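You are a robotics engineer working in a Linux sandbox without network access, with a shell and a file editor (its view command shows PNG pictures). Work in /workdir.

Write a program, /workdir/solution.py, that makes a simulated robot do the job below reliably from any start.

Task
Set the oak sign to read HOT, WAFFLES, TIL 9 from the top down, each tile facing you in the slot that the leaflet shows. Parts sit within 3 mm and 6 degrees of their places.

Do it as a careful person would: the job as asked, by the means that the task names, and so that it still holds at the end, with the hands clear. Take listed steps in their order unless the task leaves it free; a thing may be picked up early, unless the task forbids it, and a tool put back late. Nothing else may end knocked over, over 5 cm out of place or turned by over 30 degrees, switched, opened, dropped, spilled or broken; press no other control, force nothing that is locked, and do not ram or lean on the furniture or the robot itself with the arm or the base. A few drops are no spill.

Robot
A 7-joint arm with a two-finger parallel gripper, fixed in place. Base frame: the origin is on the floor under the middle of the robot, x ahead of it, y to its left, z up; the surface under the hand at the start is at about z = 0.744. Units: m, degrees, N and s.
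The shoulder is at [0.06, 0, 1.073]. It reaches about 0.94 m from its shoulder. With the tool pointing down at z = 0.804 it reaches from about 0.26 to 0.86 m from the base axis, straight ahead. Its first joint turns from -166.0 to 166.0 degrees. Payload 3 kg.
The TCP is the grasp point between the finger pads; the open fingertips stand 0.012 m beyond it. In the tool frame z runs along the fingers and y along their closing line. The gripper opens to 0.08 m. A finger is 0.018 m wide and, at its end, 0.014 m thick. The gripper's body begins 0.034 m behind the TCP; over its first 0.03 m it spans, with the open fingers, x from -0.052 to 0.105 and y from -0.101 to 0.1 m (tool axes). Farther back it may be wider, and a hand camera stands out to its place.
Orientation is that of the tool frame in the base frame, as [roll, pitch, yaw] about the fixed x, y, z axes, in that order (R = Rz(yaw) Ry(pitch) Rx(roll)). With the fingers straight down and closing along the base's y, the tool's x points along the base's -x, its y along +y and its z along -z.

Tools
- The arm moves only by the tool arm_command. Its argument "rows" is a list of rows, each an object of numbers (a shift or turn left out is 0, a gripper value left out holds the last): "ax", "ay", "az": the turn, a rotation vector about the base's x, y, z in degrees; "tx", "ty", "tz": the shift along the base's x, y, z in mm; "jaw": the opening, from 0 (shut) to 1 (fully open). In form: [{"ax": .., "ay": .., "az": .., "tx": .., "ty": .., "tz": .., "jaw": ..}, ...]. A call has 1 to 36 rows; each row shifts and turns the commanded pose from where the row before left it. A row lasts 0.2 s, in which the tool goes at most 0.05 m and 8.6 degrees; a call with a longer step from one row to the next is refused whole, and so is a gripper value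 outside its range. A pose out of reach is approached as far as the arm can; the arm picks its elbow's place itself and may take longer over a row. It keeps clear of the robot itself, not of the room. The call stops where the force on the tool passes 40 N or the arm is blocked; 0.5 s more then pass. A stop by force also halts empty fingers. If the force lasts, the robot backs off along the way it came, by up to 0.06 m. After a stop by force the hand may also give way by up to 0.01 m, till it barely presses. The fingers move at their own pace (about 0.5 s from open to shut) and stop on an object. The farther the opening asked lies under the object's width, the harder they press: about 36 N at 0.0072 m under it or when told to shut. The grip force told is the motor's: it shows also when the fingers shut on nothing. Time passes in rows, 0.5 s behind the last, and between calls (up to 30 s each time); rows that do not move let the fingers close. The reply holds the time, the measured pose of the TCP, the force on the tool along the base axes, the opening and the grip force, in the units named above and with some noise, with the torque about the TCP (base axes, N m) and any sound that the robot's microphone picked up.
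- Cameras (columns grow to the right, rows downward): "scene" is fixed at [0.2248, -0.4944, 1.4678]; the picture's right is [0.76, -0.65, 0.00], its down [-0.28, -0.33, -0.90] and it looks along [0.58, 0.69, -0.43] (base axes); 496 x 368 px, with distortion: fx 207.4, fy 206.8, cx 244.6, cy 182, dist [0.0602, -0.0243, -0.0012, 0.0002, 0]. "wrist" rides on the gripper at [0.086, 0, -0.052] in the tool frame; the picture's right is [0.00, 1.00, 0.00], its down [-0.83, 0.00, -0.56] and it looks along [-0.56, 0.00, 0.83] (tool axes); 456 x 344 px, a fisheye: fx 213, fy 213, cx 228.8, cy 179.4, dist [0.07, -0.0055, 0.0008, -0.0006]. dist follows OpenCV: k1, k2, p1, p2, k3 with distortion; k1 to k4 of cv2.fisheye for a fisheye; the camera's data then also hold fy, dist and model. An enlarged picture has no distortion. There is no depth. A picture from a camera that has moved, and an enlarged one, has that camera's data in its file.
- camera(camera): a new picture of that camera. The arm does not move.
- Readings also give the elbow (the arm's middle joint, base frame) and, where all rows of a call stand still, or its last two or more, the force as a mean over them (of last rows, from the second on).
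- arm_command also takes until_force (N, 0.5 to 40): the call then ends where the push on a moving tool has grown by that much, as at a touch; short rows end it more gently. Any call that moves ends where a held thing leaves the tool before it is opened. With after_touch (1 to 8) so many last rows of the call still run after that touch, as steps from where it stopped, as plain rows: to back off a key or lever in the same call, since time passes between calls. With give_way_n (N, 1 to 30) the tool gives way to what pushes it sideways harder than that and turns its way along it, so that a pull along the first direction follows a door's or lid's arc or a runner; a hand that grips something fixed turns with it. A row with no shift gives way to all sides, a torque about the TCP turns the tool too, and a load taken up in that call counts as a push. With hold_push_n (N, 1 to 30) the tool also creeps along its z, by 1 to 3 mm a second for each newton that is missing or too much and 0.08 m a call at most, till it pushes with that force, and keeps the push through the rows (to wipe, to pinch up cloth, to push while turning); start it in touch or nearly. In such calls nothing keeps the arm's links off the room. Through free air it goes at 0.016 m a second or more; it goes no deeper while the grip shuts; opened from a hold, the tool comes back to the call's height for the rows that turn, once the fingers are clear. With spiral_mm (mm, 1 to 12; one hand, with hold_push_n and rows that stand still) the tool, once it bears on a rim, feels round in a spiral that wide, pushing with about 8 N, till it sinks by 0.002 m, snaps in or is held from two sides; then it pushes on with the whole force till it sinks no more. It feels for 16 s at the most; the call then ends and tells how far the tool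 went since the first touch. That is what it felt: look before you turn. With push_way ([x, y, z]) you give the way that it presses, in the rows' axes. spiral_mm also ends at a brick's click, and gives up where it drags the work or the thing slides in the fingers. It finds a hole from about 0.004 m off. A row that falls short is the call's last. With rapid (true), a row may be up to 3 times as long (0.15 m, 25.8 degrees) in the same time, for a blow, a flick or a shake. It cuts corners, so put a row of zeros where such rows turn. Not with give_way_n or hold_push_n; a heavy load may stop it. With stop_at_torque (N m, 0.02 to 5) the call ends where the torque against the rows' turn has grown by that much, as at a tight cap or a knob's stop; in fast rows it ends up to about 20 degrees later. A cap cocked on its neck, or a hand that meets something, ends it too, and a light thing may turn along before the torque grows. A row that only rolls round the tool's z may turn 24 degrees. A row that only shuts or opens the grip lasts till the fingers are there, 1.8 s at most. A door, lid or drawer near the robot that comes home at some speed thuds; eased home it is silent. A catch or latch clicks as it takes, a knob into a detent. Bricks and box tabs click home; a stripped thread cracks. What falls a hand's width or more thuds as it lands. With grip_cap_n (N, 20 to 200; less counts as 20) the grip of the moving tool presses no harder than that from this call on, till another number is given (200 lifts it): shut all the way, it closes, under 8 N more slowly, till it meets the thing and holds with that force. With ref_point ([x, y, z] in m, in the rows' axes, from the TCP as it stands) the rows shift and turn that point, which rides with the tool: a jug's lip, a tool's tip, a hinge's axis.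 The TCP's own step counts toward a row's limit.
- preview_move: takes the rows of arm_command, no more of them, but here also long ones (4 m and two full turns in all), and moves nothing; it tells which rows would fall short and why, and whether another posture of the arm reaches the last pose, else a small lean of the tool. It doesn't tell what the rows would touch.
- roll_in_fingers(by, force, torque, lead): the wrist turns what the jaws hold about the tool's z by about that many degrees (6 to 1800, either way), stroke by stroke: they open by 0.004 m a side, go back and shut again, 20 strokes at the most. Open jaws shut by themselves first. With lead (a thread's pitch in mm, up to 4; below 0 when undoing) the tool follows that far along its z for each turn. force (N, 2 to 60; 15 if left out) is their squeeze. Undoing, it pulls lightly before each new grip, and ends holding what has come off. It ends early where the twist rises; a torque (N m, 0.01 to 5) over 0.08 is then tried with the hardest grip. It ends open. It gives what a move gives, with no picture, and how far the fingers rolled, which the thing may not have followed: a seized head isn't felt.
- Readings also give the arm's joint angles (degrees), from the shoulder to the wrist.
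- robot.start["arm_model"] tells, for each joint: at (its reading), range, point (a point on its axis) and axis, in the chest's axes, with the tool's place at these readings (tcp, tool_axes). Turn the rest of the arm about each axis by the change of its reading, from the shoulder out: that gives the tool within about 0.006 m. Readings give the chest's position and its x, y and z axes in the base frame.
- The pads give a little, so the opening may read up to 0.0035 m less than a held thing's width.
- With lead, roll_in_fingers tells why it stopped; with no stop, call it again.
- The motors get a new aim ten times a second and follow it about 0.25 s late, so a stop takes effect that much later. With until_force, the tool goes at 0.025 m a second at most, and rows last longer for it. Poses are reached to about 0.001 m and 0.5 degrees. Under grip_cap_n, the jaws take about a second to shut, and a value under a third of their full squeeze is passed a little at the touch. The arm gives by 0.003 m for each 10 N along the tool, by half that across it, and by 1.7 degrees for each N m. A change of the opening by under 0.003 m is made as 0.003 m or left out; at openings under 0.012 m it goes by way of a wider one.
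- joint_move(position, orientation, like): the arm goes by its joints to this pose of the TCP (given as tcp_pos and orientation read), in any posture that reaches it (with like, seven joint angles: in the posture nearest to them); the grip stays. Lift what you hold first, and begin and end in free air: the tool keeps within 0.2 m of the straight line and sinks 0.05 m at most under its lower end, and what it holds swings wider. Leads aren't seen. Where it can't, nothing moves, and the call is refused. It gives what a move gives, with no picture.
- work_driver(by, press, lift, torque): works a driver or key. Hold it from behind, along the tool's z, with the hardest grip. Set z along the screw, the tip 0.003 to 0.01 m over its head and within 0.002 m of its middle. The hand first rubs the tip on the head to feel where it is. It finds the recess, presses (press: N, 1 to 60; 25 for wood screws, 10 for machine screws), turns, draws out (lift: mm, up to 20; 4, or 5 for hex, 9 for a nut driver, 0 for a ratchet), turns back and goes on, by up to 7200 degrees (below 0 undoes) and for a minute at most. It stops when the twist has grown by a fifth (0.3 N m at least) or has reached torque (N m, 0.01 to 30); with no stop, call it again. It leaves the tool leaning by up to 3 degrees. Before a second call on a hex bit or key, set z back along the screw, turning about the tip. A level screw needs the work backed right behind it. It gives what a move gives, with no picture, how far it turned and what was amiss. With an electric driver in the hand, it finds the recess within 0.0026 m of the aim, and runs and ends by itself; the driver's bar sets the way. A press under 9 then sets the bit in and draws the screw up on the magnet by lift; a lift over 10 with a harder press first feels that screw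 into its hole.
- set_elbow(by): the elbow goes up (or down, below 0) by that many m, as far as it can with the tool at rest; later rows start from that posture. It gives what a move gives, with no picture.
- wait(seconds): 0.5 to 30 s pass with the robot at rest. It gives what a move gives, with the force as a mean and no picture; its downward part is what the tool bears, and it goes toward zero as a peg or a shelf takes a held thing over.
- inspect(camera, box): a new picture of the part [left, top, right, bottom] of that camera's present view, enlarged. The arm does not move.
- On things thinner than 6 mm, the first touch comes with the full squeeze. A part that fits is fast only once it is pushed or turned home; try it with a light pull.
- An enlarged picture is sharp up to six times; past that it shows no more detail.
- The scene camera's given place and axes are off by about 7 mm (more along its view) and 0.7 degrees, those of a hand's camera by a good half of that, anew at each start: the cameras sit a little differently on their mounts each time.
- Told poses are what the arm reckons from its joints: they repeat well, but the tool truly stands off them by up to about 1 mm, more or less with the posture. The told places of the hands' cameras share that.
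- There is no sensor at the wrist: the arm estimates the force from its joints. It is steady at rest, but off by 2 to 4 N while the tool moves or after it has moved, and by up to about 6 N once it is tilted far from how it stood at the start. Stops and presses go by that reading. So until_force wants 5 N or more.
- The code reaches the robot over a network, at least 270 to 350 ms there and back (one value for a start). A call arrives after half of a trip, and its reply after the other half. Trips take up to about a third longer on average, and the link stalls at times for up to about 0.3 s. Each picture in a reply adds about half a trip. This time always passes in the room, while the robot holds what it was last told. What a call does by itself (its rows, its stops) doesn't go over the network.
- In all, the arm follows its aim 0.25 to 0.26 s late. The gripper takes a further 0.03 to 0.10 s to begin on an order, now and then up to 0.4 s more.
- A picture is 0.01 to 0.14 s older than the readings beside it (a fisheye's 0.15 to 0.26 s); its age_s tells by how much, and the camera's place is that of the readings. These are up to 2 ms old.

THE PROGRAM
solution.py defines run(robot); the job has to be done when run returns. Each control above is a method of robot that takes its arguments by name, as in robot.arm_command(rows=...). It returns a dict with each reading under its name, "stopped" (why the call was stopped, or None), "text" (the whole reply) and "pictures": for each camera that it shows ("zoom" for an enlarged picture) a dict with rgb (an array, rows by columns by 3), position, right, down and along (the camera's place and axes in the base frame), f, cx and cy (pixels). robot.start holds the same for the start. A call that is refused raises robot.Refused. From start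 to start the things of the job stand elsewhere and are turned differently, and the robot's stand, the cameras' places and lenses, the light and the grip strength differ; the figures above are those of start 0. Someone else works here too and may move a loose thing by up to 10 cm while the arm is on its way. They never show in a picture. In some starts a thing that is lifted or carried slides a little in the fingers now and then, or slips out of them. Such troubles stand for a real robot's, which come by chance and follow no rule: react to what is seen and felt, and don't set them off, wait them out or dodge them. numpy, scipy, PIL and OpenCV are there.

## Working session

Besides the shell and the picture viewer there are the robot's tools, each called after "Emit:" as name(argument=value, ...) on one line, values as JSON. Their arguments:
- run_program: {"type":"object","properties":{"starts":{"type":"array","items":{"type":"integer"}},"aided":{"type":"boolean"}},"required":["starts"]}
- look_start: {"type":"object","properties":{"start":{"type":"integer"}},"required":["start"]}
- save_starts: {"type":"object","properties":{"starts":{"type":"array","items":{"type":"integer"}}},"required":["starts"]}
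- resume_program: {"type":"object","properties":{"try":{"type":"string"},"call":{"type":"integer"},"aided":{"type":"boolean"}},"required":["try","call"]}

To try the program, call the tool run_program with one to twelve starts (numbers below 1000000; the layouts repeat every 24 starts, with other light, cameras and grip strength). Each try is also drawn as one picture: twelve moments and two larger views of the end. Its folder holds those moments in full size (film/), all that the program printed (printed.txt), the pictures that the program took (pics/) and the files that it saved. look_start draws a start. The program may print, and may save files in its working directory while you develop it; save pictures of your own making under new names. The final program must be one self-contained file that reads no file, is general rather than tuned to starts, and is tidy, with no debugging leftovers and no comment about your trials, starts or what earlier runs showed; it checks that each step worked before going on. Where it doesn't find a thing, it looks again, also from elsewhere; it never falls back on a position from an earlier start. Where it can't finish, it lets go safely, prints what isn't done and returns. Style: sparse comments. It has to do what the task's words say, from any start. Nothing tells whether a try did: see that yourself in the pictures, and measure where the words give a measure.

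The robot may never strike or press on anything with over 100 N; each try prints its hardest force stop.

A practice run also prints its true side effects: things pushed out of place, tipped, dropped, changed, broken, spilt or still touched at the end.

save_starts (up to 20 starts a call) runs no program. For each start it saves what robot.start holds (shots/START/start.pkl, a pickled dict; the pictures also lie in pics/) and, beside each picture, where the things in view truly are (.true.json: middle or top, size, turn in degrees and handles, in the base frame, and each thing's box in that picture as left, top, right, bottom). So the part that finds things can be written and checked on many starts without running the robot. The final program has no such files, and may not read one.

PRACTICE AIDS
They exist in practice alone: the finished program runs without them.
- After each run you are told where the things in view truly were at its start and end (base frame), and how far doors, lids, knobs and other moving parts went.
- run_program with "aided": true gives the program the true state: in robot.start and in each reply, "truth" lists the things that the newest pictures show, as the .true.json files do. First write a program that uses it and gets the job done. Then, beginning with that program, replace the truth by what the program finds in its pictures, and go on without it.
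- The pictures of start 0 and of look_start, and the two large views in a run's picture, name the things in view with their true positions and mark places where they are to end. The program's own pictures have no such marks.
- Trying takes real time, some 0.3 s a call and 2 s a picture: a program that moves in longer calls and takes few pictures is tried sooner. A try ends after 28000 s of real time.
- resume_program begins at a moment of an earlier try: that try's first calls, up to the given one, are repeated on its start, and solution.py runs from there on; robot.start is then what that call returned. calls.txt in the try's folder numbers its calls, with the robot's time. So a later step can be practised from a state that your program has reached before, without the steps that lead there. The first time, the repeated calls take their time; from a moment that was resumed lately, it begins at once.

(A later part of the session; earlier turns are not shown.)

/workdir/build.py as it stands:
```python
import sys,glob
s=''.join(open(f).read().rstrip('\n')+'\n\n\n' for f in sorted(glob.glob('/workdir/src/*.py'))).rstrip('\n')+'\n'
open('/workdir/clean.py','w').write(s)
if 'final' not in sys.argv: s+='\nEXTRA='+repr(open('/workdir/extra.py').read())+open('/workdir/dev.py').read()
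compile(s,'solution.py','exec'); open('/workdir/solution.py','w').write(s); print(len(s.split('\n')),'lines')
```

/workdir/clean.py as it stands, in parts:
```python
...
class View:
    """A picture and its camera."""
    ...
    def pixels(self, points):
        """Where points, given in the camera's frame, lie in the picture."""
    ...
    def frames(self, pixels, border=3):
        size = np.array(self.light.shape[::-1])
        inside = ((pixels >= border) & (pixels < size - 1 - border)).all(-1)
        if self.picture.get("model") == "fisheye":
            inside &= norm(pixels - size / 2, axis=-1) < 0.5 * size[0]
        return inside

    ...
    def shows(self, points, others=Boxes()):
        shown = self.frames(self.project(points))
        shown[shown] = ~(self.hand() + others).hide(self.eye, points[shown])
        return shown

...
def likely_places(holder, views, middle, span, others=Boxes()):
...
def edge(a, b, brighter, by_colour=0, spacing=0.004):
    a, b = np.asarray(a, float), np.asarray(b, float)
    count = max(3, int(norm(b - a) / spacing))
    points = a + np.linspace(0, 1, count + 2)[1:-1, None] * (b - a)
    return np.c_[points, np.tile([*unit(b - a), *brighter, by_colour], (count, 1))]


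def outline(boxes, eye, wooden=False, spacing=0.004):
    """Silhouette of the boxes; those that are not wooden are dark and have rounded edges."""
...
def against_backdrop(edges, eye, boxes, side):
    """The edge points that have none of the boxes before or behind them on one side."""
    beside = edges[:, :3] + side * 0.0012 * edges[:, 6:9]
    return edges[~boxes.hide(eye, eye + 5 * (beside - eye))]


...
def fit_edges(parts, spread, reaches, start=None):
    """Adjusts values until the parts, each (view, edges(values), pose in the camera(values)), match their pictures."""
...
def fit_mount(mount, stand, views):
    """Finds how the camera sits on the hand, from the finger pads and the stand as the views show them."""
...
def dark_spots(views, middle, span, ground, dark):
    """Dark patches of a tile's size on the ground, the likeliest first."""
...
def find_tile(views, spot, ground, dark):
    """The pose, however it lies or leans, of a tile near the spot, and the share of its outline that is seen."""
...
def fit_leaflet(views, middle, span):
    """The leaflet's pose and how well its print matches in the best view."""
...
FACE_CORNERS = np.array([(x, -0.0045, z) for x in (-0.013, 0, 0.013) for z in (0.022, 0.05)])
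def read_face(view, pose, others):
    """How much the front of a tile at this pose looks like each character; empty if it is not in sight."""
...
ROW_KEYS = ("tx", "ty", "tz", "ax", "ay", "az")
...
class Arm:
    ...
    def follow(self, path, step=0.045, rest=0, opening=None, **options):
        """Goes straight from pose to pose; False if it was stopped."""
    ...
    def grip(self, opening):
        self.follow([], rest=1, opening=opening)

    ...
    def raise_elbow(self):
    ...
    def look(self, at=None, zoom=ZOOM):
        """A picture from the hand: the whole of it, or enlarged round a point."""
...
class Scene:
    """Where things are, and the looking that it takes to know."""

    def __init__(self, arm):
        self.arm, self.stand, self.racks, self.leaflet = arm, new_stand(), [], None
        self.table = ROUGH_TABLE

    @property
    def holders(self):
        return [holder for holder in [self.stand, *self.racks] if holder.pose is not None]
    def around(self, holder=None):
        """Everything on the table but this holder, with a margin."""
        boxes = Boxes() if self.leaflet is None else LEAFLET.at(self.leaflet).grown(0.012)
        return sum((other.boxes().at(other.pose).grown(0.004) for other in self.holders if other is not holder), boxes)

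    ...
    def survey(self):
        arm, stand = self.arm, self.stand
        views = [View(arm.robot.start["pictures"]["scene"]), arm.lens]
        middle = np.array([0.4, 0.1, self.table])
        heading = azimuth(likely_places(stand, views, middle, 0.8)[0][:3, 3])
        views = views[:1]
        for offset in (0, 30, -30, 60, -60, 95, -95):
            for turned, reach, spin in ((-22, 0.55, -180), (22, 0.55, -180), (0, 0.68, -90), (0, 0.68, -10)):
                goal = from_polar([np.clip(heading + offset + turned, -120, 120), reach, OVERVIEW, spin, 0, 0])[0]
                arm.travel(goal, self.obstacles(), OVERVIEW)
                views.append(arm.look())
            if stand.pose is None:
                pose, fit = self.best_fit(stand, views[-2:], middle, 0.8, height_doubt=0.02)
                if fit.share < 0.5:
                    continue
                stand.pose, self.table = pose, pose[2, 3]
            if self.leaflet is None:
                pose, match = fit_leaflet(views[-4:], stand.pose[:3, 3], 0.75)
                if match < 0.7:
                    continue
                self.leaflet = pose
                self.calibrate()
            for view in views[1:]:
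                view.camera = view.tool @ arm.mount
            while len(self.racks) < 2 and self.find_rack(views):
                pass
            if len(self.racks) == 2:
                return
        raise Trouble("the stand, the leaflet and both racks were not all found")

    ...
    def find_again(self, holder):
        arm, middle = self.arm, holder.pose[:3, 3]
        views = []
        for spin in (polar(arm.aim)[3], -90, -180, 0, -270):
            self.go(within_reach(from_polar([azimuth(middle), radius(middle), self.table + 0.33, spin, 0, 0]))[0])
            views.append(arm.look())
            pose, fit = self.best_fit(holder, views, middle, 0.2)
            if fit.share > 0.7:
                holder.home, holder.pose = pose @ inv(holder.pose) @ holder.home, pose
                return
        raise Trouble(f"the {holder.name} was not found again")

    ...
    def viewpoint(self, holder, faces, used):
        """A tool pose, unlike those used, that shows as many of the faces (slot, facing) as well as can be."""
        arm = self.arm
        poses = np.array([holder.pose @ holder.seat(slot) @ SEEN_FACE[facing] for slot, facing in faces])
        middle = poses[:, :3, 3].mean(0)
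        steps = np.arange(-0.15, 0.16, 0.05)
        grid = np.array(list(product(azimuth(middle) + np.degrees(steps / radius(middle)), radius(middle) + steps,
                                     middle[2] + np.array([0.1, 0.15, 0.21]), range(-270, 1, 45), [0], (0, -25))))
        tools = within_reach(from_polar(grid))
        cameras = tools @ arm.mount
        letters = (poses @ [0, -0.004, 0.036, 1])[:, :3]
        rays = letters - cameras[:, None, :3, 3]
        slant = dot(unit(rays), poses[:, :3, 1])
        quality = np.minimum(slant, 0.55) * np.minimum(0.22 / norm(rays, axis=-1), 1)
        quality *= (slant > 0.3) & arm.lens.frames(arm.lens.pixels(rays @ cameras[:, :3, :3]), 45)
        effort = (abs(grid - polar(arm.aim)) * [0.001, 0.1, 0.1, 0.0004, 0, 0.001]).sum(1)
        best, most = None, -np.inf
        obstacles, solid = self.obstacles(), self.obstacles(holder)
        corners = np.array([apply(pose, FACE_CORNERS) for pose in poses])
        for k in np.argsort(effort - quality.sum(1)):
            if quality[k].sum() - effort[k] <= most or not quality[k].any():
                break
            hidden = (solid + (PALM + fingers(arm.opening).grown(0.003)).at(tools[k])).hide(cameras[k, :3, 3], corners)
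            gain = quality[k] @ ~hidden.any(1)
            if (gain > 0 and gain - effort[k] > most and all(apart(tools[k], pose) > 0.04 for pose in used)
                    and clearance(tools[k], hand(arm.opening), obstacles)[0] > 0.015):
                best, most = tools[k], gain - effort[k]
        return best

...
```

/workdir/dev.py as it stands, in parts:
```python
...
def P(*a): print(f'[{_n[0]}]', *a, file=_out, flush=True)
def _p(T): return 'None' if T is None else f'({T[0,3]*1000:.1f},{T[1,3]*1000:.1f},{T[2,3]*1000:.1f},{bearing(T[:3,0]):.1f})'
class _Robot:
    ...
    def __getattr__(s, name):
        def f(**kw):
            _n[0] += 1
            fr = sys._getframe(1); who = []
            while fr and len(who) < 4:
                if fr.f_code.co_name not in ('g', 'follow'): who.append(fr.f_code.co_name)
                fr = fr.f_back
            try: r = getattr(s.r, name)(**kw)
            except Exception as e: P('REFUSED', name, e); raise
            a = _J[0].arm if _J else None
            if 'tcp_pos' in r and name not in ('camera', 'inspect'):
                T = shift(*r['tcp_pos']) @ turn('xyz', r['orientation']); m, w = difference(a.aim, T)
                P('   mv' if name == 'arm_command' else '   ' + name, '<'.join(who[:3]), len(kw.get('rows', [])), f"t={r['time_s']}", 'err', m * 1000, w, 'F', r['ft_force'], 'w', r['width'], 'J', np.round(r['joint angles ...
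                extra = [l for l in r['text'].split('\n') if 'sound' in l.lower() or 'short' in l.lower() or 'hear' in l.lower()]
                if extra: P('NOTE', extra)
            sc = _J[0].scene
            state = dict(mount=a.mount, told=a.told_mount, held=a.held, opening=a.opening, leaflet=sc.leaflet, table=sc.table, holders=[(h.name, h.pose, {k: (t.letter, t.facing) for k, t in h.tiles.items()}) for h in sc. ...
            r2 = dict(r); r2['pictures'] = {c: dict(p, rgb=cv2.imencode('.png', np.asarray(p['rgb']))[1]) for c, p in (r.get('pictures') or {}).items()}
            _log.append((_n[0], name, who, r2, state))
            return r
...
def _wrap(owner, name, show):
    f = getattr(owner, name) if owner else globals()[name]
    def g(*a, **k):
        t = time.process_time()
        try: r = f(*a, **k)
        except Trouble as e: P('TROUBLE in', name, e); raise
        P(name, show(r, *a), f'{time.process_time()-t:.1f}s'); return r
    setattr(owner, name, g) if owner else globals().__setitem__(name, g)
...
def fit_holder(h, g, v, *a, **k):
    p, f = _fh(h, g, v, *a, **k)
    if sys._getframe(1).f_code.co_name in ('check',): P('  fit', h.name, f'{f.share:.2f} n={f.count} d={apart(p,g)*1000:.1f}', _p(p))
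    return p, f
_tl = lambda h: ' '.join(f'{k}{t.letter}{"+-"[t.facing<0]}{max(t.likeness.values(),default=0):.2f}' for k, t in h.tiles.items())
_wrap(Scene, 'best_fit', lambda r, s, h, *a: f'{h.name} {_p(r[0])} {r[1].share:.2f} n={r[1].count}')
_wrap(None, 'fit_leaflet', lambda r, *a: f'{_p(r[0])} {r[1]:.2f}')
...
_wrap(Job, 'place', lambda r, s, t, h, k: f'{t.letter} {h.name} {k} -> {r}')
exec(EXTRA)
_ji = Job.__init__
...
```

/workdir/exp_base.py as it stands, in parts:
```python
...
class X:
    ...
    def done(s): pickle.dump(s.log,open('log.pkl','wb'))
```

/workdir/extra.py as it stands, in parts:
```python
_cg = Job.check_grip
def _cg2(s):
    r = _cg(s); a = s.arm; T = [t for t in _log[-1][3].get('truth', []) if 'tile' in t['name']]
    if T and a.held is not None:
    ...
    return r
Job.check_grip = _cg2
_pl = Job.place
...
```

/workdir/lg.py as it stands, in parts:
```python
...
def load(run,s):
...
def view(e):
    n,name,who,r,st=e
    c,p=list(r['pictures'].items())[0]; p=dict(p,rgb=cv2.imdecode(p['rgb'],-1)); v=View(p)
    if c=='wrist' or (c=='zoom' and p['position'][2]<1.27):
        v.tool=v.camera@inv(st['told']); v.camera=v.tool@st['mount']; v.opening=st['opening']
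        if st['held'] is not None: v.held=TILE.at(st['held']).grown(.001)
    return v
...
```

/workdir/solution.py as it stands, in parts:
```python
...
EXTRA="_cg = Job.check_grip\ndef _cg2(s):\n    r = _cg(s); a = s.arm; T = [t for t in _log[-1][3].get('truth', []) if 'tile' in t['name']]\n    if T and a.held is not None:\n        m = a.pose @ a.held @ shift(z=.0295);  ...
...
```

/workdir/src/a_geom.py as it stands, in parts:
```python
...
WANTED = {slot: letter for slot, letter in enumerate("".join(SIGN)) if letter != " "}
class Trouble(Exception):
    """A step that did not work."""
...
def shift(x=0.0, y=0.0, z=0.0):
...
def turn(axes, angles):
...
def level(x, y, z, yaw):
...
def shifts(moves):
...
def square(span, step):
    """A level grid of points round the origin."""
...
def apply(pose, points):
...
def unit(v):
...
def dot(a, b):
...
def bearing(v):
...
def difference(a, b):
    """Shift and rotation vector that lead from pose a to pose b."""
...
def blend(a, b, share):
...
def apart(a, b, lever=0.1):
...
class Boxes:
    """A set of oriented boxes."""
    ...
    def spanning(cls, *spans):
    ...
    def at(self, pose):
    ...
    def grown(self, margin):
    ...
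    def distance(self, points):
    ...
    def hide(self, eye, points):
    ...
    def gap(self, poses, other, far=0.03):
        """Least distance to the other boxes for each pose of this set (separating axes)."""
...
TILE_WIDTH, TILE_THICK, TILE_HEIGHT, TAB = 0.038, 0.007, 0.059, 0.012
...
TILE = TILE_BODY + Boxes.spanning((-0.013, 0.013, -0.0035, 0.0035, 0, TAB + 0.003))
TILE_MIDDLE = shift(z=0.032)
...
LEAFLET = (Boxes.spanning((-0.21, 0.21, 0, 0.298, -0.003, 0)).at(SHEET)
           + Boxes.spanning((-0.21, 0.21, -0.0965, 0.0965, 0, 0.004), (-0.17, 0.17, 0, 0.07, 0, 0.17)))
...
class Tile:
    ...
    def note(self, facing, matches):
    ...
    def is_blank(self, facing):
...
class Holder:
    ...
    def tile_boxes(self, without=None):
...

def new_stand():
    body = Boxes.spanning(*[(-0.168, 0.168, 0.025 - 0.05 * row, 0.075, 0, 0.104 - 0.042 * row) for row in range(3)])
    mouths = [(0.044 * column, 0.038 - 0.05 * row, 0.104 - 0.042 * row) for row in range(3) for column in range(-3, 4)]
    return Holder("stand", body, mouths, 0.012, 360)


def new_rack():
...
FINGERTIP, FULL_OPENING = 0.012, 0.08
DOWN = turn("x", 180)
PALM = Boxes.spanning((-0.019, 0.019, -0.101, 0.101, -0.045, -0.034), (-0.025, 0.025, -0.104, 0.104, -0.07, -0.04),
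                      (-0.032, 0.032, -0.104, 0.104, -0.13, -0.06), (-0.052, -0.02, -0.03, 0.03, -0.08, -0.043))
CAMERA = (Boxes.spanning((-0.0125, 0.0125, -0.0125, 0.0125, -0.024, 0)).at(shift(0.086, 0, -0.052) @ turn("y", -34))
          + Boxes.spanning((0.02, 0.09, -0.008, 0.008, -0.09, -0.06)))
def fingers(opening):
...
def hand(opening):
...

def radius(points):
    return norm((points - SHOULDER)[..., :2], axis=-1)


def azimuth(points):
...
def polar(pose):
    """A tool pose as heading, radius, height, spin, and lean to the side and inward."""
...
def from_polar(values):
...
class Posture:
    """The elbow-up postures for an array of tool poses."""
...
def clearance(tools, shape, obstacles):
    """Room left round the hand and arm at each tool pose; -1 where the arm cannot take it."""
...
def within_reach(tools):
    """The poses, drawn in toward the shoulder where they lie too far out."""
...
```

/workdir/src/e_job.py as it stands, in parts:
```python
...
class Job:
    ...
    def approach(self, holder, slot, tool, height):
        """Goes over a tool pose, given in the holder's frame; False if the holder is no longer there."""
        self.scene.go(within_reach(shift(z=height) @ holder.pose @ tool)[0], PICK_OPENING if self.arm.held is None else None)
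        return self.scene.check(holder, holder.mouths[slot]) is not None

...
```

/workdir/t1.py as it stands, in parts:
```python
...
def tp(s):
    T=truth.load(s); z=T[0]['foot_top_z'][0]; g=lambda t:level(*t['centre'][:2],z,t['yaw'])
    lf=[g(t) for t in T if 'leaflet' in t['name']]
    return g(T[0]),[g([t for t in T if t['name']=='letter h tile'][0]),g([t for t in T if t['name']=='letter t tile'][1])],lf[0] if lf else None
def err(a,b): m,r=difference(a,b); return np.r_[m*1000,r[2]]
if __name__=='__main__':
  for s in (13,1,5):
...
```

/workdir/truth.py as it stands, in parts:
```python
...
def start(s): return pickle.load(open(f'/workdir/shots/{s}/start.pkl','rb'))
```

```bash
cd /workdir && cat > ed.py <<'E'
class F:
    def __init__(s,n): import glob; s.n=glob.glob(f'/workdir/src/{n}*')[0] if '.' not in n else n
    def __enter__(s): s.s=open(s.n).read(); return s
    def __exit__(s,t,*a):
        if t is None: open(s.n,'w').write(s.s)
    def sub(s,a,b):
        assert a in s.s,a
        s.s=s.s.replace(a,b)
    def span(s,a,b,new):
        i=s.s.index(a); j=s.s.index(b,i+1) if b else len(s.s); s.s=s.s[:i]+new+s.s[j:]
E
python - <<'E'
from ed import F
with F('b') as f:
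    f.sub('def bare_table(','''def fit_slip(guess, view, dark, spread):
    """Fits a tile held by its faces, and so seen edge on, by its tip and by the light on its top corner."""
    pivot = shift(*apply(inv(guess) @ view.tool, [0, 0, 0.005]))
    side = np.sign(apply(inv(guess), view.eye)[0])
    corner = edge((side * 0.0188, -0.0025, 0.0584), (side * 0.0188, 0.0025, 0.0584), (-side, 0, 1), spacing=0.0005)

    def pose(v):
        return guess @ pivot @ shift(v[0], 0, v[1]) @ turn("y", v[2]) @ inv(pivot)

    def edges(v):
        eye = apply(inv(pose(v)), view.eye)
        tip = outline(TILE, eye, spacing=0.0005)
        tip = against_backdrop(tip[(abs(tip[:, 4]) > 0.9) & (tip[:, 2] < 0.02)], eye, TILE + dark.at(inv(pose(v))), 1)
        tip[:, :3] -= CHAMFER * tip[:, 6:9]
        return np.r_[tip, corner]

    fit = fit_edges([(view, edges, lambda v: inv(view.camera) @ pose(v))], spread, (45, 20, 8, 3))
    return pose(fit.values), fit


def bare_table(''')
with F('a') as f:
    f.sub('TILE_WIDTH, TILE_THICK, TILE_HEIGHT, TAB = 0.038, 0.007, 0.059, 0.012','TILE_THICK, TILE_HEIGHT, TAB, CHAMFER = 0.007, 0.059, 0.012, 0.0007')
    f.sub('''    return PALM + CAMERA + fingers(opening)''','''    return PALM + CAMERA + fingers(opening)


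def width(held):
    """The opening at which the fingers hold a tile that has this pose in the tool's frame."""
    return np.ptp(TILE.at(held).corners()[:, 1])''')
with F('c') as f:
    f.span('        for first in range(0, len(rows), 36)','    def grip','''        for first in range(0, len(rows), 36):
            self.note(self.robot.arm_command(rows=rows[first:first + 36], **options))
            if self.reading["stopped"]:
                break
        arrived = not self.reading["stopped"]
        self.aim = blend(self.aim, self.pose, 0.3 if arrived and apart(self.aim, self.pose) < 0.003 else 1)
        if self.held is not None and self.opening < 0.003:
            self.held = None
            raise Trouble("a tile slipped out of the fingers")
        return arrived

    def move(self, path, **options):
        if not self.follow(path, **options):
            raise Trouble(f"the arm was stopped on its way ({self.reading['stopped']})")

    def rise(self, height):
        """Goes up, at first slowly and straight."""
        low = [shift(z=z) @ self.aim for z in (0.005, 0.011, 0.018) if z < height]
        self.move([*low, *within_reach(shift(z=height) @ self.aim)])

''')
    f.span('    def grip','    def raise_elbow','''    def grip(self, opening, **options):
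        self.follow([], rest=1, opening=opening, **options)

    def route(self, goal, obstacles, lowest, opening):
        """The lowest clear way up, round and down to the goal."""
        shape = hand(self.opening) + fingers(opening or self.opening) + self.load()
        a, b = polar(self.aim), polar(goal)
        for height, inmost in product(np.arange(lowest, lowest + 0.35, 0.015), (1.0, 0.6)):
            ends = np.array([a, b])
            ends[:, 2] = np.maximum(ends[:, 2], height)
            fine = np.linspace(*ends, 81)
            fine[:, 1] -= np.maximum(fine[:, 1] - inmost, 0) * np.sin(np.linspace(0, np.pi, 81))
            path = within_reach(from_polar(fine))
            if all(clearance(path[::skip], shape, obstacles).min() >= 0.015 for skip in (10, 1)):
                return [*eased(path), goal]
        raise Trouble("there is no clear way for the arm")

    def travel(self, goal, obstacles, lowest, opening=None):
        path = self.route(goal, obstacles, lowest, opening)
        if opening is not None and opening > self.opening + 0.01:
            self.move(path[:1])
        self.move(path, rest=1, opening=opening)

    def elbow_astray(self):
        return norm(self.reading["elbow"] - Posture(self.pose[None]).elbow[0]) > 0.035

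''')
    f.sub('class Arm:','''def eased(path):
    """Poses along a fine path, a row apart, that start and stop gently."""
    steps = [difference(a, b) for a, b in zip(path, path[1:])]
    lengths = np.cumsum([0] + [max(norm(move) / 0.042, norm(rotation) / 7.7, 1e-9) for move, rotation in steps])
    rows = np.arange(int(lengths[-1]) + 3)
    paces = np.cumsum(np.minimum(np.minimum(rows, rows[::-1]) + 1, 3))
    places = np.interp(paces[:-1] / paces[-1] * lengths[-1], lengths, range(len(path)))
    return [path[0], *(blend(path[int(k)], path[int(k) + 1], k % 1) for k in places), path[-1]]


class Arm:''')
E
cat > src/d_scene.py <<'E'
# ---------------------------------------------------------------- finding things

OVERVIEW = 1.13  # a height of the tool that clears everything on the table
ROUGH_TABLE = 0.744
PICK_OPENING = 0.022


class Scene:
    """Where things are, and the looking that it takes to know."""

    def __init__(self, arm):
        self.arm, self.stand, self.racks, self.leaflet = arm, new_stand(), [], None
        self.table = ROUGH_TABLE

    @property
    def holders(self):
        return [holder for holder in [self.stand, *self.racks] if holder.pose is not None]

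    def table_box(self):
        return Boxes.spanning((-2, 2, -2, 2, 0, self.table))

    def leaflet_boxes(self):
        return Boxes() if self.leaflet is None else LEAFLET.at(self.leaflet).grown(0.012)

    def around(self, holder=None):
        """Everything on the table but this holder, with a margin."""
        return sum((other.boxes().at(other.pose).grown(0.004) for other in self.holders if other is not holder),
                   self.leaflet_boxes())

    def obstacles(self, holder=None, without=None):
        boxes = self.around(holder) + self.table_box()
        return boxes if holder is None else boxes + holder.boxes(without).at(holder.pose)

    def ground(self):
        """What a tile may lie on."""
        return sum((holder.body.at(holder.pose) for holder in self.holders), self.table_box())

    def dark(self):
        """What a tile cannot be made out against."""
        return sum((holder.tile_boxes().at(holder.pose) for holder in self.holders), self.leaflet_boxes())

    def inside_table(self, points):
        """How far points lie inside the part of the table that the things on it span."""
        feet = sum((holder.body.at(holder.home) for holder in self.holders), LEAFLET.at(self.leaflet))
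        sides = ConvexHull(feet.corners()[:, :2]).equations
        return -(points[..., :2] @ sides[:, :2].T + sides[:, 2]).max(-1)

    def go(self, goal, opening=None):
        """Travels to the goal: well above the work when empty, and low with a tile."""
        lowest = min(goal[2, 3], self.arm.aim[2, 3])
        if self.arm.held is None and norm((goal - self.arm.aim)[:2, 3]) > 0.2:
            lowest = max(lowest, self.table + 0.175)
        self.arm.travel(goal, self.obstacles(), lowest, opening)
        free = clearance(goal, hand(self.arm.opening), self.obstacles())[0] > 0.025
        if self.arm.held is None and free and self.arm.elbow_astray():
            self.arm.raise_elbow()

    def go_over(self, point, height, spin):
        """Takes the hand over a point, as little above the given height as it can."""
        for extra in np.arange(0, 0.3, 0.03):
            goal = within_reach(from_polar([azimuth(point), max(radius(point), 0.36), height + extra, spin, 0, 0]))[0]
            if clearance(goal, hand(self.arm.opening) + self.arm.load(), self.obstacles())[0] > 0.02:
                break
        self.go(goal)

    def best_fit(self, holder, views, middle, span, height_doubt=0.0005):
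        """The pose of a holder near the middle that fits one of the hand's views best, and how sure it is."""
        others = self.around(holder)
        best = None, -1.0
        for guess, view in product(likely_places(holder, views, middle, span, others), views):
            if view.tool is not None and view.shows(apply(guess, holder.mouths)).mean() > 0.6:
                pose, fit = fit_holder(holder, guess, [view], others, height_doubt)
                best = max(best, (pose, fit.share * fit.count / (fit.count + 50)), key=lambda found: found[1])
        return best

    def survey(self):
        arm, stand = self.arm, self.stand
        views = [View(arm.robot.start["pictures"]["scene"])]
        middle = np.array([0.4, 0.1, self.table])
        heading = azimuth(likely_places(stand, [views[0], arm.lens], middle, 0.8)[0][:3, 3])
        for offset in (0, 30, -30, 60, -60, 95, -95):
            for turned, reach, spin in ((-22, 0.55, -180), (22, 0.55, -180), (0, 0.68, -90), (0, 0.68, -10)):
                goal = from_polar([np.clip(heading + offset + turned, -120, 120), reach, OVERVIEW, spin, 0, 0])[0]
                arm.travel(goal, self.obstacles(), OVERVIEW, FULL_OPENING)
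                views.append(arm.look())
            if stand.pose is None:
                pose, sure = self.best_fit(stand, views[-4:], middle, 0.8, height_doubt=0.01)
                if sure < 0.75:
                    continue
                stand.pose, self.table = pose, pose[2, 3]
            if self.leaflet is None:
                pose, match = fit_leaflet(views[-4:], stand.pose[:3, 3], 0.75)
                if match < 0.7:
                    continue
                self.leaflet = pose
            if stand.home is None and not self.calibrate():
                continue
            for view in views[1:]:
                view.camera = view.tool @ arm.mount
            while len(self.racks) < 2 and self.find_rack(views):
                pass
            if len(self.racks) == 2:
                return
        raise Trouble("the stand, the leaflet and both racks were not all found")

    def calibrate(self):
        arm, stand = self.arm, self.stand
        views = []
        for spin in (-10, -95, -180):
            self.go_over(stand.pose[:3, 3], self.table + 0.21, spin)
            views.append(arm.look(apply(arm.pose, [0, 0, 0.06]), zoom=138))
        mount, pose, fit = fit_mount(arm.mount, stand, views)
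        if fit.share < 0.8:
            stand.pose = None
            return False
        arm.mount, stand.pose, stand.home, self.table = mount, pose, pose, pose[2, 3]
        return True

    def find_rack(self, views):
        rack = new_rack()
        pose, sure = self.best_fit(rack, views, self.stand.pose[:3, 3], 0.65)
        if sure > 0.55:
            rack.pose = rack.home = pose
            self.racks.append(rack)
        return rack in self.racks

    def check(self, holder, at):
        """Looks at a point of the holder and brings its pose up to date; gives the view if it stood as known."""
        view = self.arm.look(apply(holder.pose, at))
        guess = shift(z=self.table - holder.pose[2, 3]) @ holder.pose
        pose, fit = fit_holder(holder, guess, [view], self.around(holder), 0.0001)
        if fit.share > 0.55 and fit.count > 30 and apart(pose, guess) < 0.006:
            holder.pose = pose
            self.read(holder, view)
            return view
        self.find_again(holder)
        if apart(guess, holder.pose) > 0.03:  # someone else has put it there
            holder.home = holder.pose @ inv(guess) @ holder.home
        return None

    def find_again(self, holder):
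        middle = holder.pose[:3, 3]
        views = []
        for spin in (polar(self.arm.aim)[3], -90, -180, 0, -270):
            self.go_over(middle, self.table + (0.33 if views else 0.25), spin)
            views.append(self.arm.look())
            pose, sure = self.best_fit(holder, views, middle, 0.2)
            if sure > (0.65 if len(views) == 1 else 0.55):
                holder.pose = pose
                return
        raise Trouble(f"the {holder.name} was not found again")

    def read(self, holder, view):
        for (slot, tile), facing in product(holder.tiles.items(), FACINGS):
            tile.note(facing, read_face(view, holder.pose @ holder.seat(slot, facing), self.obstacles(holder, slot)))

    def viewpoint(self, holder, faces, used):
        """A tool pose, unlike those used, that shows as many of the faces (slot, facing) as well as can be."""
        arm = self.arm
        poses = np.array([holder.pose @ holder.seat(*face) for face in faces])
        middle = poses[:, :3, 3].mean(0)
        steps = np.arange(-0.15, 0.16, 0.05)
        grid = np.array(list(product(azimuth(middle) + np.degrees(steps / radius(middle)), radius(middle) + steps,
                                     middle[2] + np.array([0.1, 0.15, 0.21]), range(-270, 1, 45), [0], (0, -25))))
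        tools = within_reach(from_polar(grid))
        cameras = tools @ arm.mount
        rays = (poses @ [0, -0.004, 0.036, 1])[:, :3] - cameras[:, None, :3, 3]
        slant = dot(unit(rays), poses[:, :3, 1])
        quality = np.minimum(slant, 0.55) * np.minimum(0.22 / norm(rays, axis=-1), 1)
        quality *= (slant > 0.28) & arm.lens.frames(arm.lens.pixels(rays @ cameras[:, :3, :3]), 45)
        effort = (abs(grid - polar(arm.aim)) * [0.001, 0.1, 0.1, 0.0004, 0, 0]).sum(1) - 0.003 * grid[:, 5]
        best, most = None, -np.inf
        obstacles, solid = self.obstacles(), self.obstacles(holder)
        corners = np.array([apply(pose, FACE_CORNERS) for pose in poses])
        for k in np.argsort(effort - quality.sum(1)):
            if quality[k].sum() - effort[k] <= most:
                break
            if quality[k].any() and all(apart(tools[k], pose) > 0.04 for pose in used):
                hidden = (solid + (PALM + fingers(PICK_OPENING).grown(0.003)).at(tools[k])).hide(cameras[k, :3, 3], corners)
                gain = quality[k] @ ~hidden.any(1)
                if gain > max(0, most + effort[k]) and clearance(tools[k], hand(PICK_OPENING), obstacles)[0] > 0.015:
                    best, most = tools[k], gain - effort[k]
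        return best

    def read_tiles(self, holder, facings=None):
        """Reads the unread tiles that can be seen. Unless told, takes them to face the same way as the others."""
        used = []
        for _ in range(6):
            sides = facings or {tile.facing for tile in holder.tiles.values() if tile.letter != "?"} or FACINGS
            holder.tiles = {slot: tile for slot, tile in holder.tiles.items()
                            if tile.letter != "?" or not all(map(tile.is_blank, sides))}
            faces = [(slot, side) for (slot, tile), side in product(holder.tiles.items(), sides)
                     if tile.letter == "?" and not tile.is_blank(side)]
            goal = self.viewpoint(holder, faces, used) if faces else None
            if goal is None:
                break
            self.go(goal, PICK_OPENING)
            if self.check(holder, holder.mouths[[slot for slot, _ in faces]].mean(0) + [0, 0, 0.02]):
                used.append(goal)

    def views_of(self, spot, count, avoid=()):
        """Looks at a spot from places as far apart as can be."""
        arm = self.arm
        steps = np.arange(-0.12, 0.13, 0.06)
        grid = np.array(list(product(azimuth(spot) + np.degrees(steps / radius(spot)), radius(spot) + steps,
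                                     spot[2] + np.array([0.1, 0.15, 0.2, 0.28]), range(-270, 1, 45), [0], [0])))
        tools = within_reach(from_polar(grid))
        cameras = tools @ arm.mount
        rays = spot - cameras[:, :3, 3]
        framed = norm(arm.lens.pixels((rays[:, None] @ cameras[:, :3, :3])[:, 0]) - arm.lens.pixels(np.array([0, -0.15, 1])), axis=1) < 75
        usable = np.flatnonzero(framed)[clearance(tools[framed], hand(FULL_OPENING), self.obstacles()) > 0.015]
        patch, solid = square(0.02, 0.02).reshape(-1, 3) + spot, self.ground() + self.dark()
        patch[:, 2] = np.maximum(spot[2], self.ground().top(patch) + 0.007)
        worth = np.array([1 - solid.hide(cameras[k, :3, 3], patch).mean() - 2 * norm(rays[k]) for k in usable])
        views, ways = [], [unit(spot - view.eye) for view in avoid]
        for _ in range(count * (len(usable) > 0)):
            fresh = np.min([np.full(len(usable), 0.7)] + [norm(unit(rays[usable]) - way, axis=1) for way in ways], axis=0)
            k = usable[np.argmax(worth + fresh - 0.0005 * abs(grid[usable, 3] - polar(arm.aim)[3]))]
            self.go(tools[k], FULL_OPENING)
            views.append(arm.look(spot))
            ways.append(unit(rays[k]))
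        return views

    def find_loose_tile(self, near):
        """Searches, ever more widely, for a tile that is in none of the known places."""
        wide, tried = [], []
        first = polar(self.arm.aim)[3]
        for aside, inward, span in ((0, 0, 0.25), (14, 0.1, 0.45), (-14, 0.1, 0.45), (0, 0.25, 0.45)):
            over = from_polar([azimuth(near) + aside, radius(near) - inward, 0, 0, 0, 0])[0, :3, 3]
            for spin in sorted((-240, -120, 0), key=lambda spin: abs(spin - first)):
                self.go_over(over, self.table + 0.3, spin)
                wide.append(self.arm.look())
                first = spin
            for holder in self.holders:
                pose, fit = fit_holder(holder, holder.pose, wide[-3:], self.around(holder), 0.0001)
                if fit.share > 0.6 and fit.count > 200 and apart(pose, holder.pose) > 0.002:
                    holder.pose = pose
            for spot in dark_spots(wide, near, span, self.ground(), self.dark()):
                earlier = [view for other, views in tried if norm(spot - other) < 0.03 for view in views]
                if len(earlier) > 3 or radius(spot) > 1.0:
                    continue
                views = self.views_of(spot, 3, earlier)
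                tried.append((spot, views))
                pose, share = find_tile(views + earlier or wide, spot, self.ground(), self.dark())
                if share > 0.5:
                    return pose
        return None


E
cat > src/e_plan.py <<'E'
# ---------------------------------------------------------------- planning

CLEAR = 0.0025
PLAY = 0.008  # by which the fingers open round a thing
REGRIP_COST, OUT_OF_REACH_COST = 7.0, 14.0


def ranked(choices):
    costs, poses = zip(*sorted(choices, key=lambda choice: choice[0]))
    return np.array(costs), np.array(poses)


# Tool poses in a tile's frame: the side of the camera, the tilt, the shift along the tile, and the depth of the grip.
TILTS = (0, 8, -8, 16, -16, 23, -23, 30, -30)
GRASP_COSTS, GRASPS = ranked(
    ((tilt / 14) ** 2 + abs(along) / 8 + ((20 - deep) / 7) ** 2,
     shift(along / 1000, 0, TILE_HEIGHT - deep / 1000) @ turn("y", tilt) @ shift(z=FINGERTIP) @ turn("z", side) @ DOWN)
    for side, tilt, along, deep in product((0, 180), TILTS, (0, 6, -6), (20, 16, 13, 11)))

# Poses in which a tile is let go, in its seat's frame. Leaning forward and only part of the way in, it keeps
# the hand off the rows above. The last is kept for a tile that sits badly in the fingers.
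ENTRY_COSTS, ENTRIES = ranked(
    ((lean / 6) ** 2 + ((11 - deep) / 5) ** 2, shift(z=TAB - deep / 2000) @ turn("x", lean) @ shift(z=-deep / 2000))
    for lean, deep in ((0, 11), (3, 11), (3, 8), (6, 7), (6, 5), (8, 5), (9, 3.5)))

# Grips across the stand's top tier, in the stand's frame.
STAND_GRIPS = np.array([shift(x, 0.05, 0.084) @ turn("y", tilt) @ shift(z=FINGERTIP) @ turn("z", side) @ DOWN
                        for x, tilt, side in product((0, 0.066, -0.066, 0.13, -0.13), (0, 15, -15), (0, 180))])
TIER = 0.05


def loose_grasps(pose):
    """Costs, tool poses and openings for taking a tile however it lies: across its width, faces or length."""
    holds = ([(0, 0, z) for z in (0.046, 0.035, 0.022)],
             [(x, 0, z) for x in (-0.009, 0, 0.009) for z in (0.049, 0.034, 0.02)] + [(0, 0, 0.008)],
             [(x, 0, TILE_HEIGHT / 2) for x in (0, 0.007, -0.007)])
    for axis, points in enumerate(holds):
        for levelled in ((1, 0.5, 0) if abs(pose[2, axis]) > 0.05 else (1,)):
            for askew, side in product((0, 18, -18), (1, -1)):
                closing = side * apply(turn("z", askew), unit(pose[:3, axis] * [1, 1, levelled]))
                misfit = np.degrees(np.arccos(min(abs(closing @ pose[:3, axis]), 1)))
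                if misfit > 30 or abs(closing[2]) > 0.6:
                    continue
                upright = np.eye(4)
                ahead = unit(np.cross(closing, [0, 0, -1]))
                upright[:3, :3] = np.c_[ahead, closing, np.cross(ahead, closing)]
                extent = width(inv(upright) @ pose)
                for play in (0.012, 0.005):
                    choices = []
                    for tilt, point, deep in product((0, 15, -15, 27, -27, 37, -37, 47, -47), points, (0.002, 0.007)):
                        lowest = FINGERTIP * np.cos(np.radians(tilt)) + 0.009 * np.sin(np.radians(abs(tilt)))
                        tool = shift(*apply(pose, point)) @ shift(z=lowest - deep) @ upright @ turn("y", tilt)
                        off_middle = 40 * norm(np.subtract(point, TILE_MIDDLE[:3, 3]))
                        choices.append(((tilt / 35) ** 2 + (misfit / 10) ** 2 + off_middle + 0.012 / play - 100 * deep, tool))
                    yield *ranked(choices), min(extent + play, FULL_OPENING), misfit < 3 and axis < 2


def effort(tools, opening, obstacles, clear=CLEAR):
    """The cost of taking tool poses and coming down to them; infinite where it cannot be done."""
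    flat = tools.reshape(-1, 4, 4)
    shape = (PALM + CAMERA).grown(CLEAR - clear) + fingers(opening)
    ok = clearance(flat, shape, obstacles) >= clear
    ok[ok] = clearance(shift(z=0.02) @ flat[ok], shape, obstacles) >= clear
    costs = np.full(len(flat), np.inf)
    posture = Posture(flat[ok])
    costs[ok] = 50 * np.maximum(posture.stretch - 0.685, 0) + 0.1 * np.maximum(abs(posture.roll) - 150, 0)
    return costs.reshape(tools.shape[:-2])


def varied(costs, tools):
    """The cheapest choice for each way that the tool can point."""
    chosen = {}
    for k in np.argsort(costs)[:np.isfinite(costs).sum()]:
        chosen.setdefault(tuple(np.round(tools[k, 0, [0, 2]], 2)), k)
    return costs[list(chosen.values())], tools[list(chosen.values())]


@cache
def sign_entries(target):
    """Costs and tool poses in the stand's frame, by entry and grasp, that keep clear of the finished sign."""
    stand = new_stand()
    stand.tiles = WANTED
    tools = stand.seat(target) @ ENTRIES[:-1, None] @ GRASPS
    room = hand(TILE_THICK + PLAY).gap(tools.reshape(-1, 4, 4), stand.boxes(target)).reshape(tools.shape[:2])
    return np.where(room >= CLEAR + 0.0005, ENTRY_COSTS[:-1, None], np.inf), tools


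class Planner:
    """Chooses grips, slots and places; it moves nothing."""

    def __init__(self, scene):
        self.scene, self.stand = scene, scene.stand

    def pick_costs(self, holder, slot, facing):
        tools = holder.pose @ holder.seat(slot, facing) @ GRASPS
        return GRASP_COSTS + effort(tools, PICK_OPENING, self.scene.obstacles(holder, slot))

    def setting_costs(self, target):
        """By grasp, the cost of setting a tile into a slot of the sign."""
        if target is None:
            return np.zeros(len(GRASPS))
        costs, tools = sign_entries(target)
        costs, ok = costs.copy(), np.isfinite(costs)
        costs[ok] += effort(self.stand.pose @ tools[ok], TILE_THICK + PLAY, self.scene.obstacles(self.stand, target))
        return costs.min(0)

    def entry(self, holder, slot, facing, held):
        """The pose in its holder's frame in which to let the held tile go, or None."""
        poses = holder.seat(slot, facing) @ ENTRIES
        for obstacles in (self.scene.obstacles(holder, slot).grown(slack) for slack in (0, -0.0015)):
            costs = ENTRY_COSTS + effort(holder.pose @ poses @ inv(held), width(held) + PLAY, obstacles)
            if np.isfinite(costs.min()):
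                return poses[costs.argmin()]
        return None

    def parking_places(self, target):
        """Free slots from which a tile could be taken to the target, each with the cost of that."""
        onward = self.setting_costs(target)
        places = [(holder, slot, facing) for holder in self.scene.holders for slot in range(7 if holder is self.stand else 9)
                  for facing in FACINGS if slot not in holder.tiles and not (holder is self.stand and slot in WANTED)]
        costs = {place: (self.pick_costs(*place) + onward).min() + 2 * (place[0] is self.stand) for place in places}
        return {place: cost for place, cost in costs.items() if np.isfinite(cost)}

    def parking_costs(self, places, grasps):
        """By place and grasp, the cost of standing a tile there."""
        opening = width(inv(grasps[0])) + PLAY + 0.002
        return np.reshape([cost + effort(holder.pose @ holder.seat(slot, facing) @ ENTRIES[0] @ grasps, opening,
                                         self.scene.obstacles(holder, slot).grown(0.002))
                           for (holder, slot, facing), cost in places.items()], (len(places), len(grasps)))

    def parking(self, held, target, near):
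        places = self.parking_places(target)
        costs = self.parking_costs(places, inv(held)[None])[:, 0]
        costs += [5 * norm(apply(holder.pose, holder.mouths[slot]) - near) for holder, slot, _ in places]
        return list(places)[costs.argmin()] if np.isfinite(costs.min(initial=np.inf)) else None

    def loose_grasp(self, pose, failed):
        """The tool pose and opening for a loose tile, if possible such that it can be stood in a slot; or None."""
        obstacles, places = self.scene.ground() + self.scene.dark(), self.parking_places(None)
        best, least = None, np.inf
        for costs, tools, opening, true in loose_grasps(pose):
            costs = costs + effort(tools, opening, obstacles + TILE.at(pose), clear=0.0008)
            ok = np.flatnonzero(np.isfinite(costs))
            costs[ok] += [4 + 5 * sum(apart(tools[k], tool, 0.03) < 0.015 for tool in failed) for k in ok]
            if true and len(ok) and costs.min() - 4 < least:
                costs[ok] -= 4 * np.isfinite(self.parking_costs(places, inv(pose) @ tools[ok])).any(0)
            if costs.min() < least:
                best, least = (tools[costs.argmin()], opening), costs.min()
        return best

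    def laying(self, held, near):
        """A tool pose that lays the held tile on the free table so that it can be taken and stood up; or None."""
        scene = self.scene
        spots = square(0.5, 0.025).reshape(-1, 3) + [*near[:2], scene.table + TILE_THICK / 2]
        room = np.minimum(scene.around().distance(spots).min(1), scene.inside_table(spots) + 0.04)
        costs = norm(spots - near, axis=1) + 30 * (np.maximum(0.11 - room, 0) + np.maximum(radius(spots) - 0.66, 0))
        spots = spots[[k for k in np.argsort(costs) if room[k] > 0.05 and 0.35 < radius(spots[k]) < 0.78]]
        yaws = np.array([turn("z", yaw) for yaw in range(0, 360, 30)])
        flat = turn("x", 90) @ inv(TILE_MIDDLE)
        retake = shift(0, -0.014, 0.0128) @ turn("x", 47) @ turn("z", 90) @ DOWN
        leans = (0, 20, -20, 40, -40, 65, -65)
        lean_costs, lying = ranked(((lean / 20) ** 2, turn(axis, lean) @ flat @ turn("z", side))
                                   for axis, lean, side in product("xy", leans, (0, 180)))
        lying = np.array([shift(z=-0.001 - (TILE.at(pose) + fingers(width(held) + 0.02).at(pose @ inv(held))).corners()[:, 2].min()) @ pose
                          for pose in lying])
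        best, least = None, np.inf
        for rank, spot in enumerate(spots[:150]):
            if 0.02 * rank > least:
                break
            places = shift(*spot) @ yaws
            again = effort(places @ retake, 0.07, scene.around().grown(0.008) + scene.table_box(), clear=0.0008)
            tools = places[:, None] @ lying @ inv(held)
            costs = (effort(tools, min(width(held) + 0.02, FULL_OPENING), scene.obstacles(), clear=0.0008)
                     + lean_costs + np.minimum(np.maximum(again, np.roll(again, 1) / 2), 6)[:, None] + 0.02 * rank)
            if costs.min() < least:
                best, least = tools.reshape(-1, 4, 4)[costs.argmin()], costs.min()
        return best

    def handles(self, holder):
        """Costs, tool poses in the holder's frame and the opening for sliding it by its top tier or by a tile."""
        if holder is self.stand:
            ok = hand(TIER + PLAY).gap(STAND_GRIPS, holder.boxes()) >= CLEAR
            return 4 * abs(STAND_GRIPS[ok, 0, 2]), STAND_GRIPS[ok], TIER + PLAY
        choices = [varied(np.where(hand(PICK_OPENING).gap(holder.seat(slot) @ GRASPS, holder.boxes(slot)) >= CLEAR,
                                   GRASP_COSTS / 2, np.inf), holder.seat(slot) @ GRASPS)
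                   for slot, tile in holder.tiles.items() if tile.letter != "?"]
        costs, tools = map(np.concatenate, zip(*choices, (GRASP_COSTS[:0], GRASPS[:0])))
        return costs, tools, PICK_OPENING

    def slide(self, holder, uses, homeward=False):
        """The handle, opening and goal of a slide that is worth making; or None.

        Each use holds the costs and tool poses, in the holder's frame, of the ways to do one step; the first is due now.
        """
        scene, heavy = self.scene, holder is self.stand
        others = scene.around(holder)
        obstacles = others + scene.table_box()

        def drawbacks(poses, slack):
            total = np.zeros(len(poses))
            for rank, (costs, tools) in enumerate(uses):
                costs = (costs + effort(poses[:, None] @ tools, PICK_OPENING, obstacles.grown(slack))).min(1, initial=np.inf)
                total += np.minimum(costs, OUT_OF_REACH_COST if rank else 200)
            if homeward:
                total += [500 * max(apart(pose, holder.home) - 0.006, 0) for pose in poses]
            return total

        least = drawbacks(holder.pose[None], 0)[0] - (9 if heavy else 4)
        ideal = sum(costs.min(initial=OUT_OF_REACH_COST) for costs, _ in uses)
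        grip_costs, grips, opening = self.handles(holder)
        grip_costs = grip_costs + effort(holder.pose @ grips, opening, obstacles)
        if least <= ideal or not np.isfinite(grip_costs).any():
            return None
        moves = shifts((square(0.08, 0.01) if heavy or homeward else square(0.15, 0.015)).reshape(-1, 3))
        goals = moves @ (holder.home if homeward else holder.pose)
        room = min(holder.boxes().gap(holder.pose[None], others)[0] - 0.001, 0.006)
        goals = goals[(holder.boxes().gap(goals, others) >= room) & (scene.inside_table(goals[:, :3, 3]) > 0.02)]
        ways = (goals - holder.pose)[:, :3, 3]
        costs = drawbacks(goals, 0.006) + (60 if heavy else 15) * norm(ways, axis=1)
        best = None
        for k in np.argsort(costs):
            if costs[k] >= least:
                break
            poses = np.array([blend(holder.pose, goals[k], share) for share in (0.25, 0.5, 0.75, 1)])
            lever = abs(np.cross(grips[:, :3, 3] @ holder.pose[:3, :3].T, unit(ways[k]))[:, 2])
            total = costs[k] + grip_costs + (lever / 0.05) ** 2 + effort(poses[:, None] @ grips, opening, obstacles).max(0)
            if total.min() < least and holder.boxes().gap(poses, others).min() >= room:
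                best, least = (grips[total.argmin()], opening, goals[k]), total.min()
        return best

    def stand_slide(self, targets):
        uses = [varied((costs + GRASP_COSTS).ravel(), tools.reshape(-1, 4, 4)) for costs, tools in map(sign_entries, targets)]
        return self.slide(self.stand, uses, homeward=not targets)

    def rack_slide(self, rack, needs):
        """Needs are (slot, target). Before its last tile in reach is taken, a rack goes back to its place."""
        uses = []
        for slot, target in needs:
            tools = rack.seat(slot, rack.tiles[slot].facing) @ GRASPS
            ok = hand(PICK_OPENING).gap(tools, rack.boxes(slot)) >= CLEAR
            uses.append(varied(np.where(ok, GRASP_COSTS + np.minimum(self.setting_costs(target), REGRIP_COST), np.inf), tools))
        staying = np.array([rack.seat(slot) for slot in rack.tiles if slot not in dict(needs)]).reshape(-1, 1, 4, 4)
        later = effort(rack.home @ staying @ GRASPS[:2], PICK_OPENING, self.scene.around(rack))
        return self.slide(rack, uses, homeward=not needs or len(needs) == 1 and not np.isfinite(later).any())


E
rm src/e_job.py; cat > src/f_job.py <<'E'
# ---------------------------------------------------------------- the job

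NUDGES = ((0, 0), (0, 0), (0.002, 0.0008), (-0.002, -0.0008), (-0.002, 0.0008), (0.002, -0.0008))


class Job:
    def __init__(self, robot):
        self.arm = Arm(robot)
        self.scene = Scene(self.arm)
        self.stand, self.plan = self.scene.stand, Planner(self.scene)
        self.tile = self.target = None  # the tile that is out of its slot, and the slot of the sign that it is for
        self.last_seen = None
        self.failed_grasps = []
        self.given_up = set()

    def missing(self):
        tiles = self.stand.tiles
        return [slot for slot, letter in WANTED.items() if slot not in tiles or (tiles[slot].letter, tiles[slot].facing) != (letter, 1)]

    def moves(self):
        """What is left to do, as (holder, slot, target): row by row, and in a row the farthest tile first."""
        missing = self.missing()
        spare = [(holder, slot) for holder in self.scene.holders for slot in holder.tiles
                 if holder is not self.stand or slot in missing or slot not in WANTED]
        spare.sort(key=lambda place: -radius(apply(place[0].home, place[0].mouths[place[1]])) - (place[0] is self.stand))
        targets = [target for target in missing if target not in self.given_up]
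        moves = []
        for holder, slot in spare:
            target = next((target for target in targets if WANTED[target] == holder.tiles[slot].letter), None)
            if target is not None:
                targets.remove(target)
                moves.append((holder, slot, target))
        unread = [(holder, slot, None) for holder, slot in spare if targets and holder.tiles[slot].letter == "?"]
        return sorted(moves, key=lambda move: move[2] // 7) + unread

    # -- handling

    def approach(self, holder, tool, height, opening=None):
        """Goes over a tool pose, given in the holder's frame; False if the holder is no longer there."""
        self.scene.go(within_reach(shift(z=height) @ holder.pose @ tool)[0], opening)
        return self.scene.check(holder, tool[:3, 3] - [0, 0, 0.04]) is not None

    def take(self, tool, expected, slack=0.003, cap=200):
        """Comes down to a tool pose and shuts the fingers on something of the expected width."""
        arm, opening = self.arm, self.arm.opening
        arm.move(within_reach(shift(z=0.03) @ tool))
        arm.move([shift(z=0.018) @ tool, tool], step=0.006, until_force=12)
        arm.grip(0, grip_cap_n=cap)
        if not max(expected - slack, 0.004) < arm.opening < expected + 0.003:
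            arm.grip(opening)
            raise Trouble("the fingers did not find what they were to hold")

    def pick(self, holder, slot, grasp, target):
        arm, seat = self.arm, holder.seat(slot, holder.tiles[slot].facing)
        if self.approach(holder, seat @ grasp, 0.075, PICK_OPENING):
            self.take(holder.pose @ seat @ grasp, TILE_THICK)
            arm.held = inv(grasp)
            arm.held[[0, 2], 3] = (inv(arm.pose) @ holder.pose @ seat)[[0, 2], 3]
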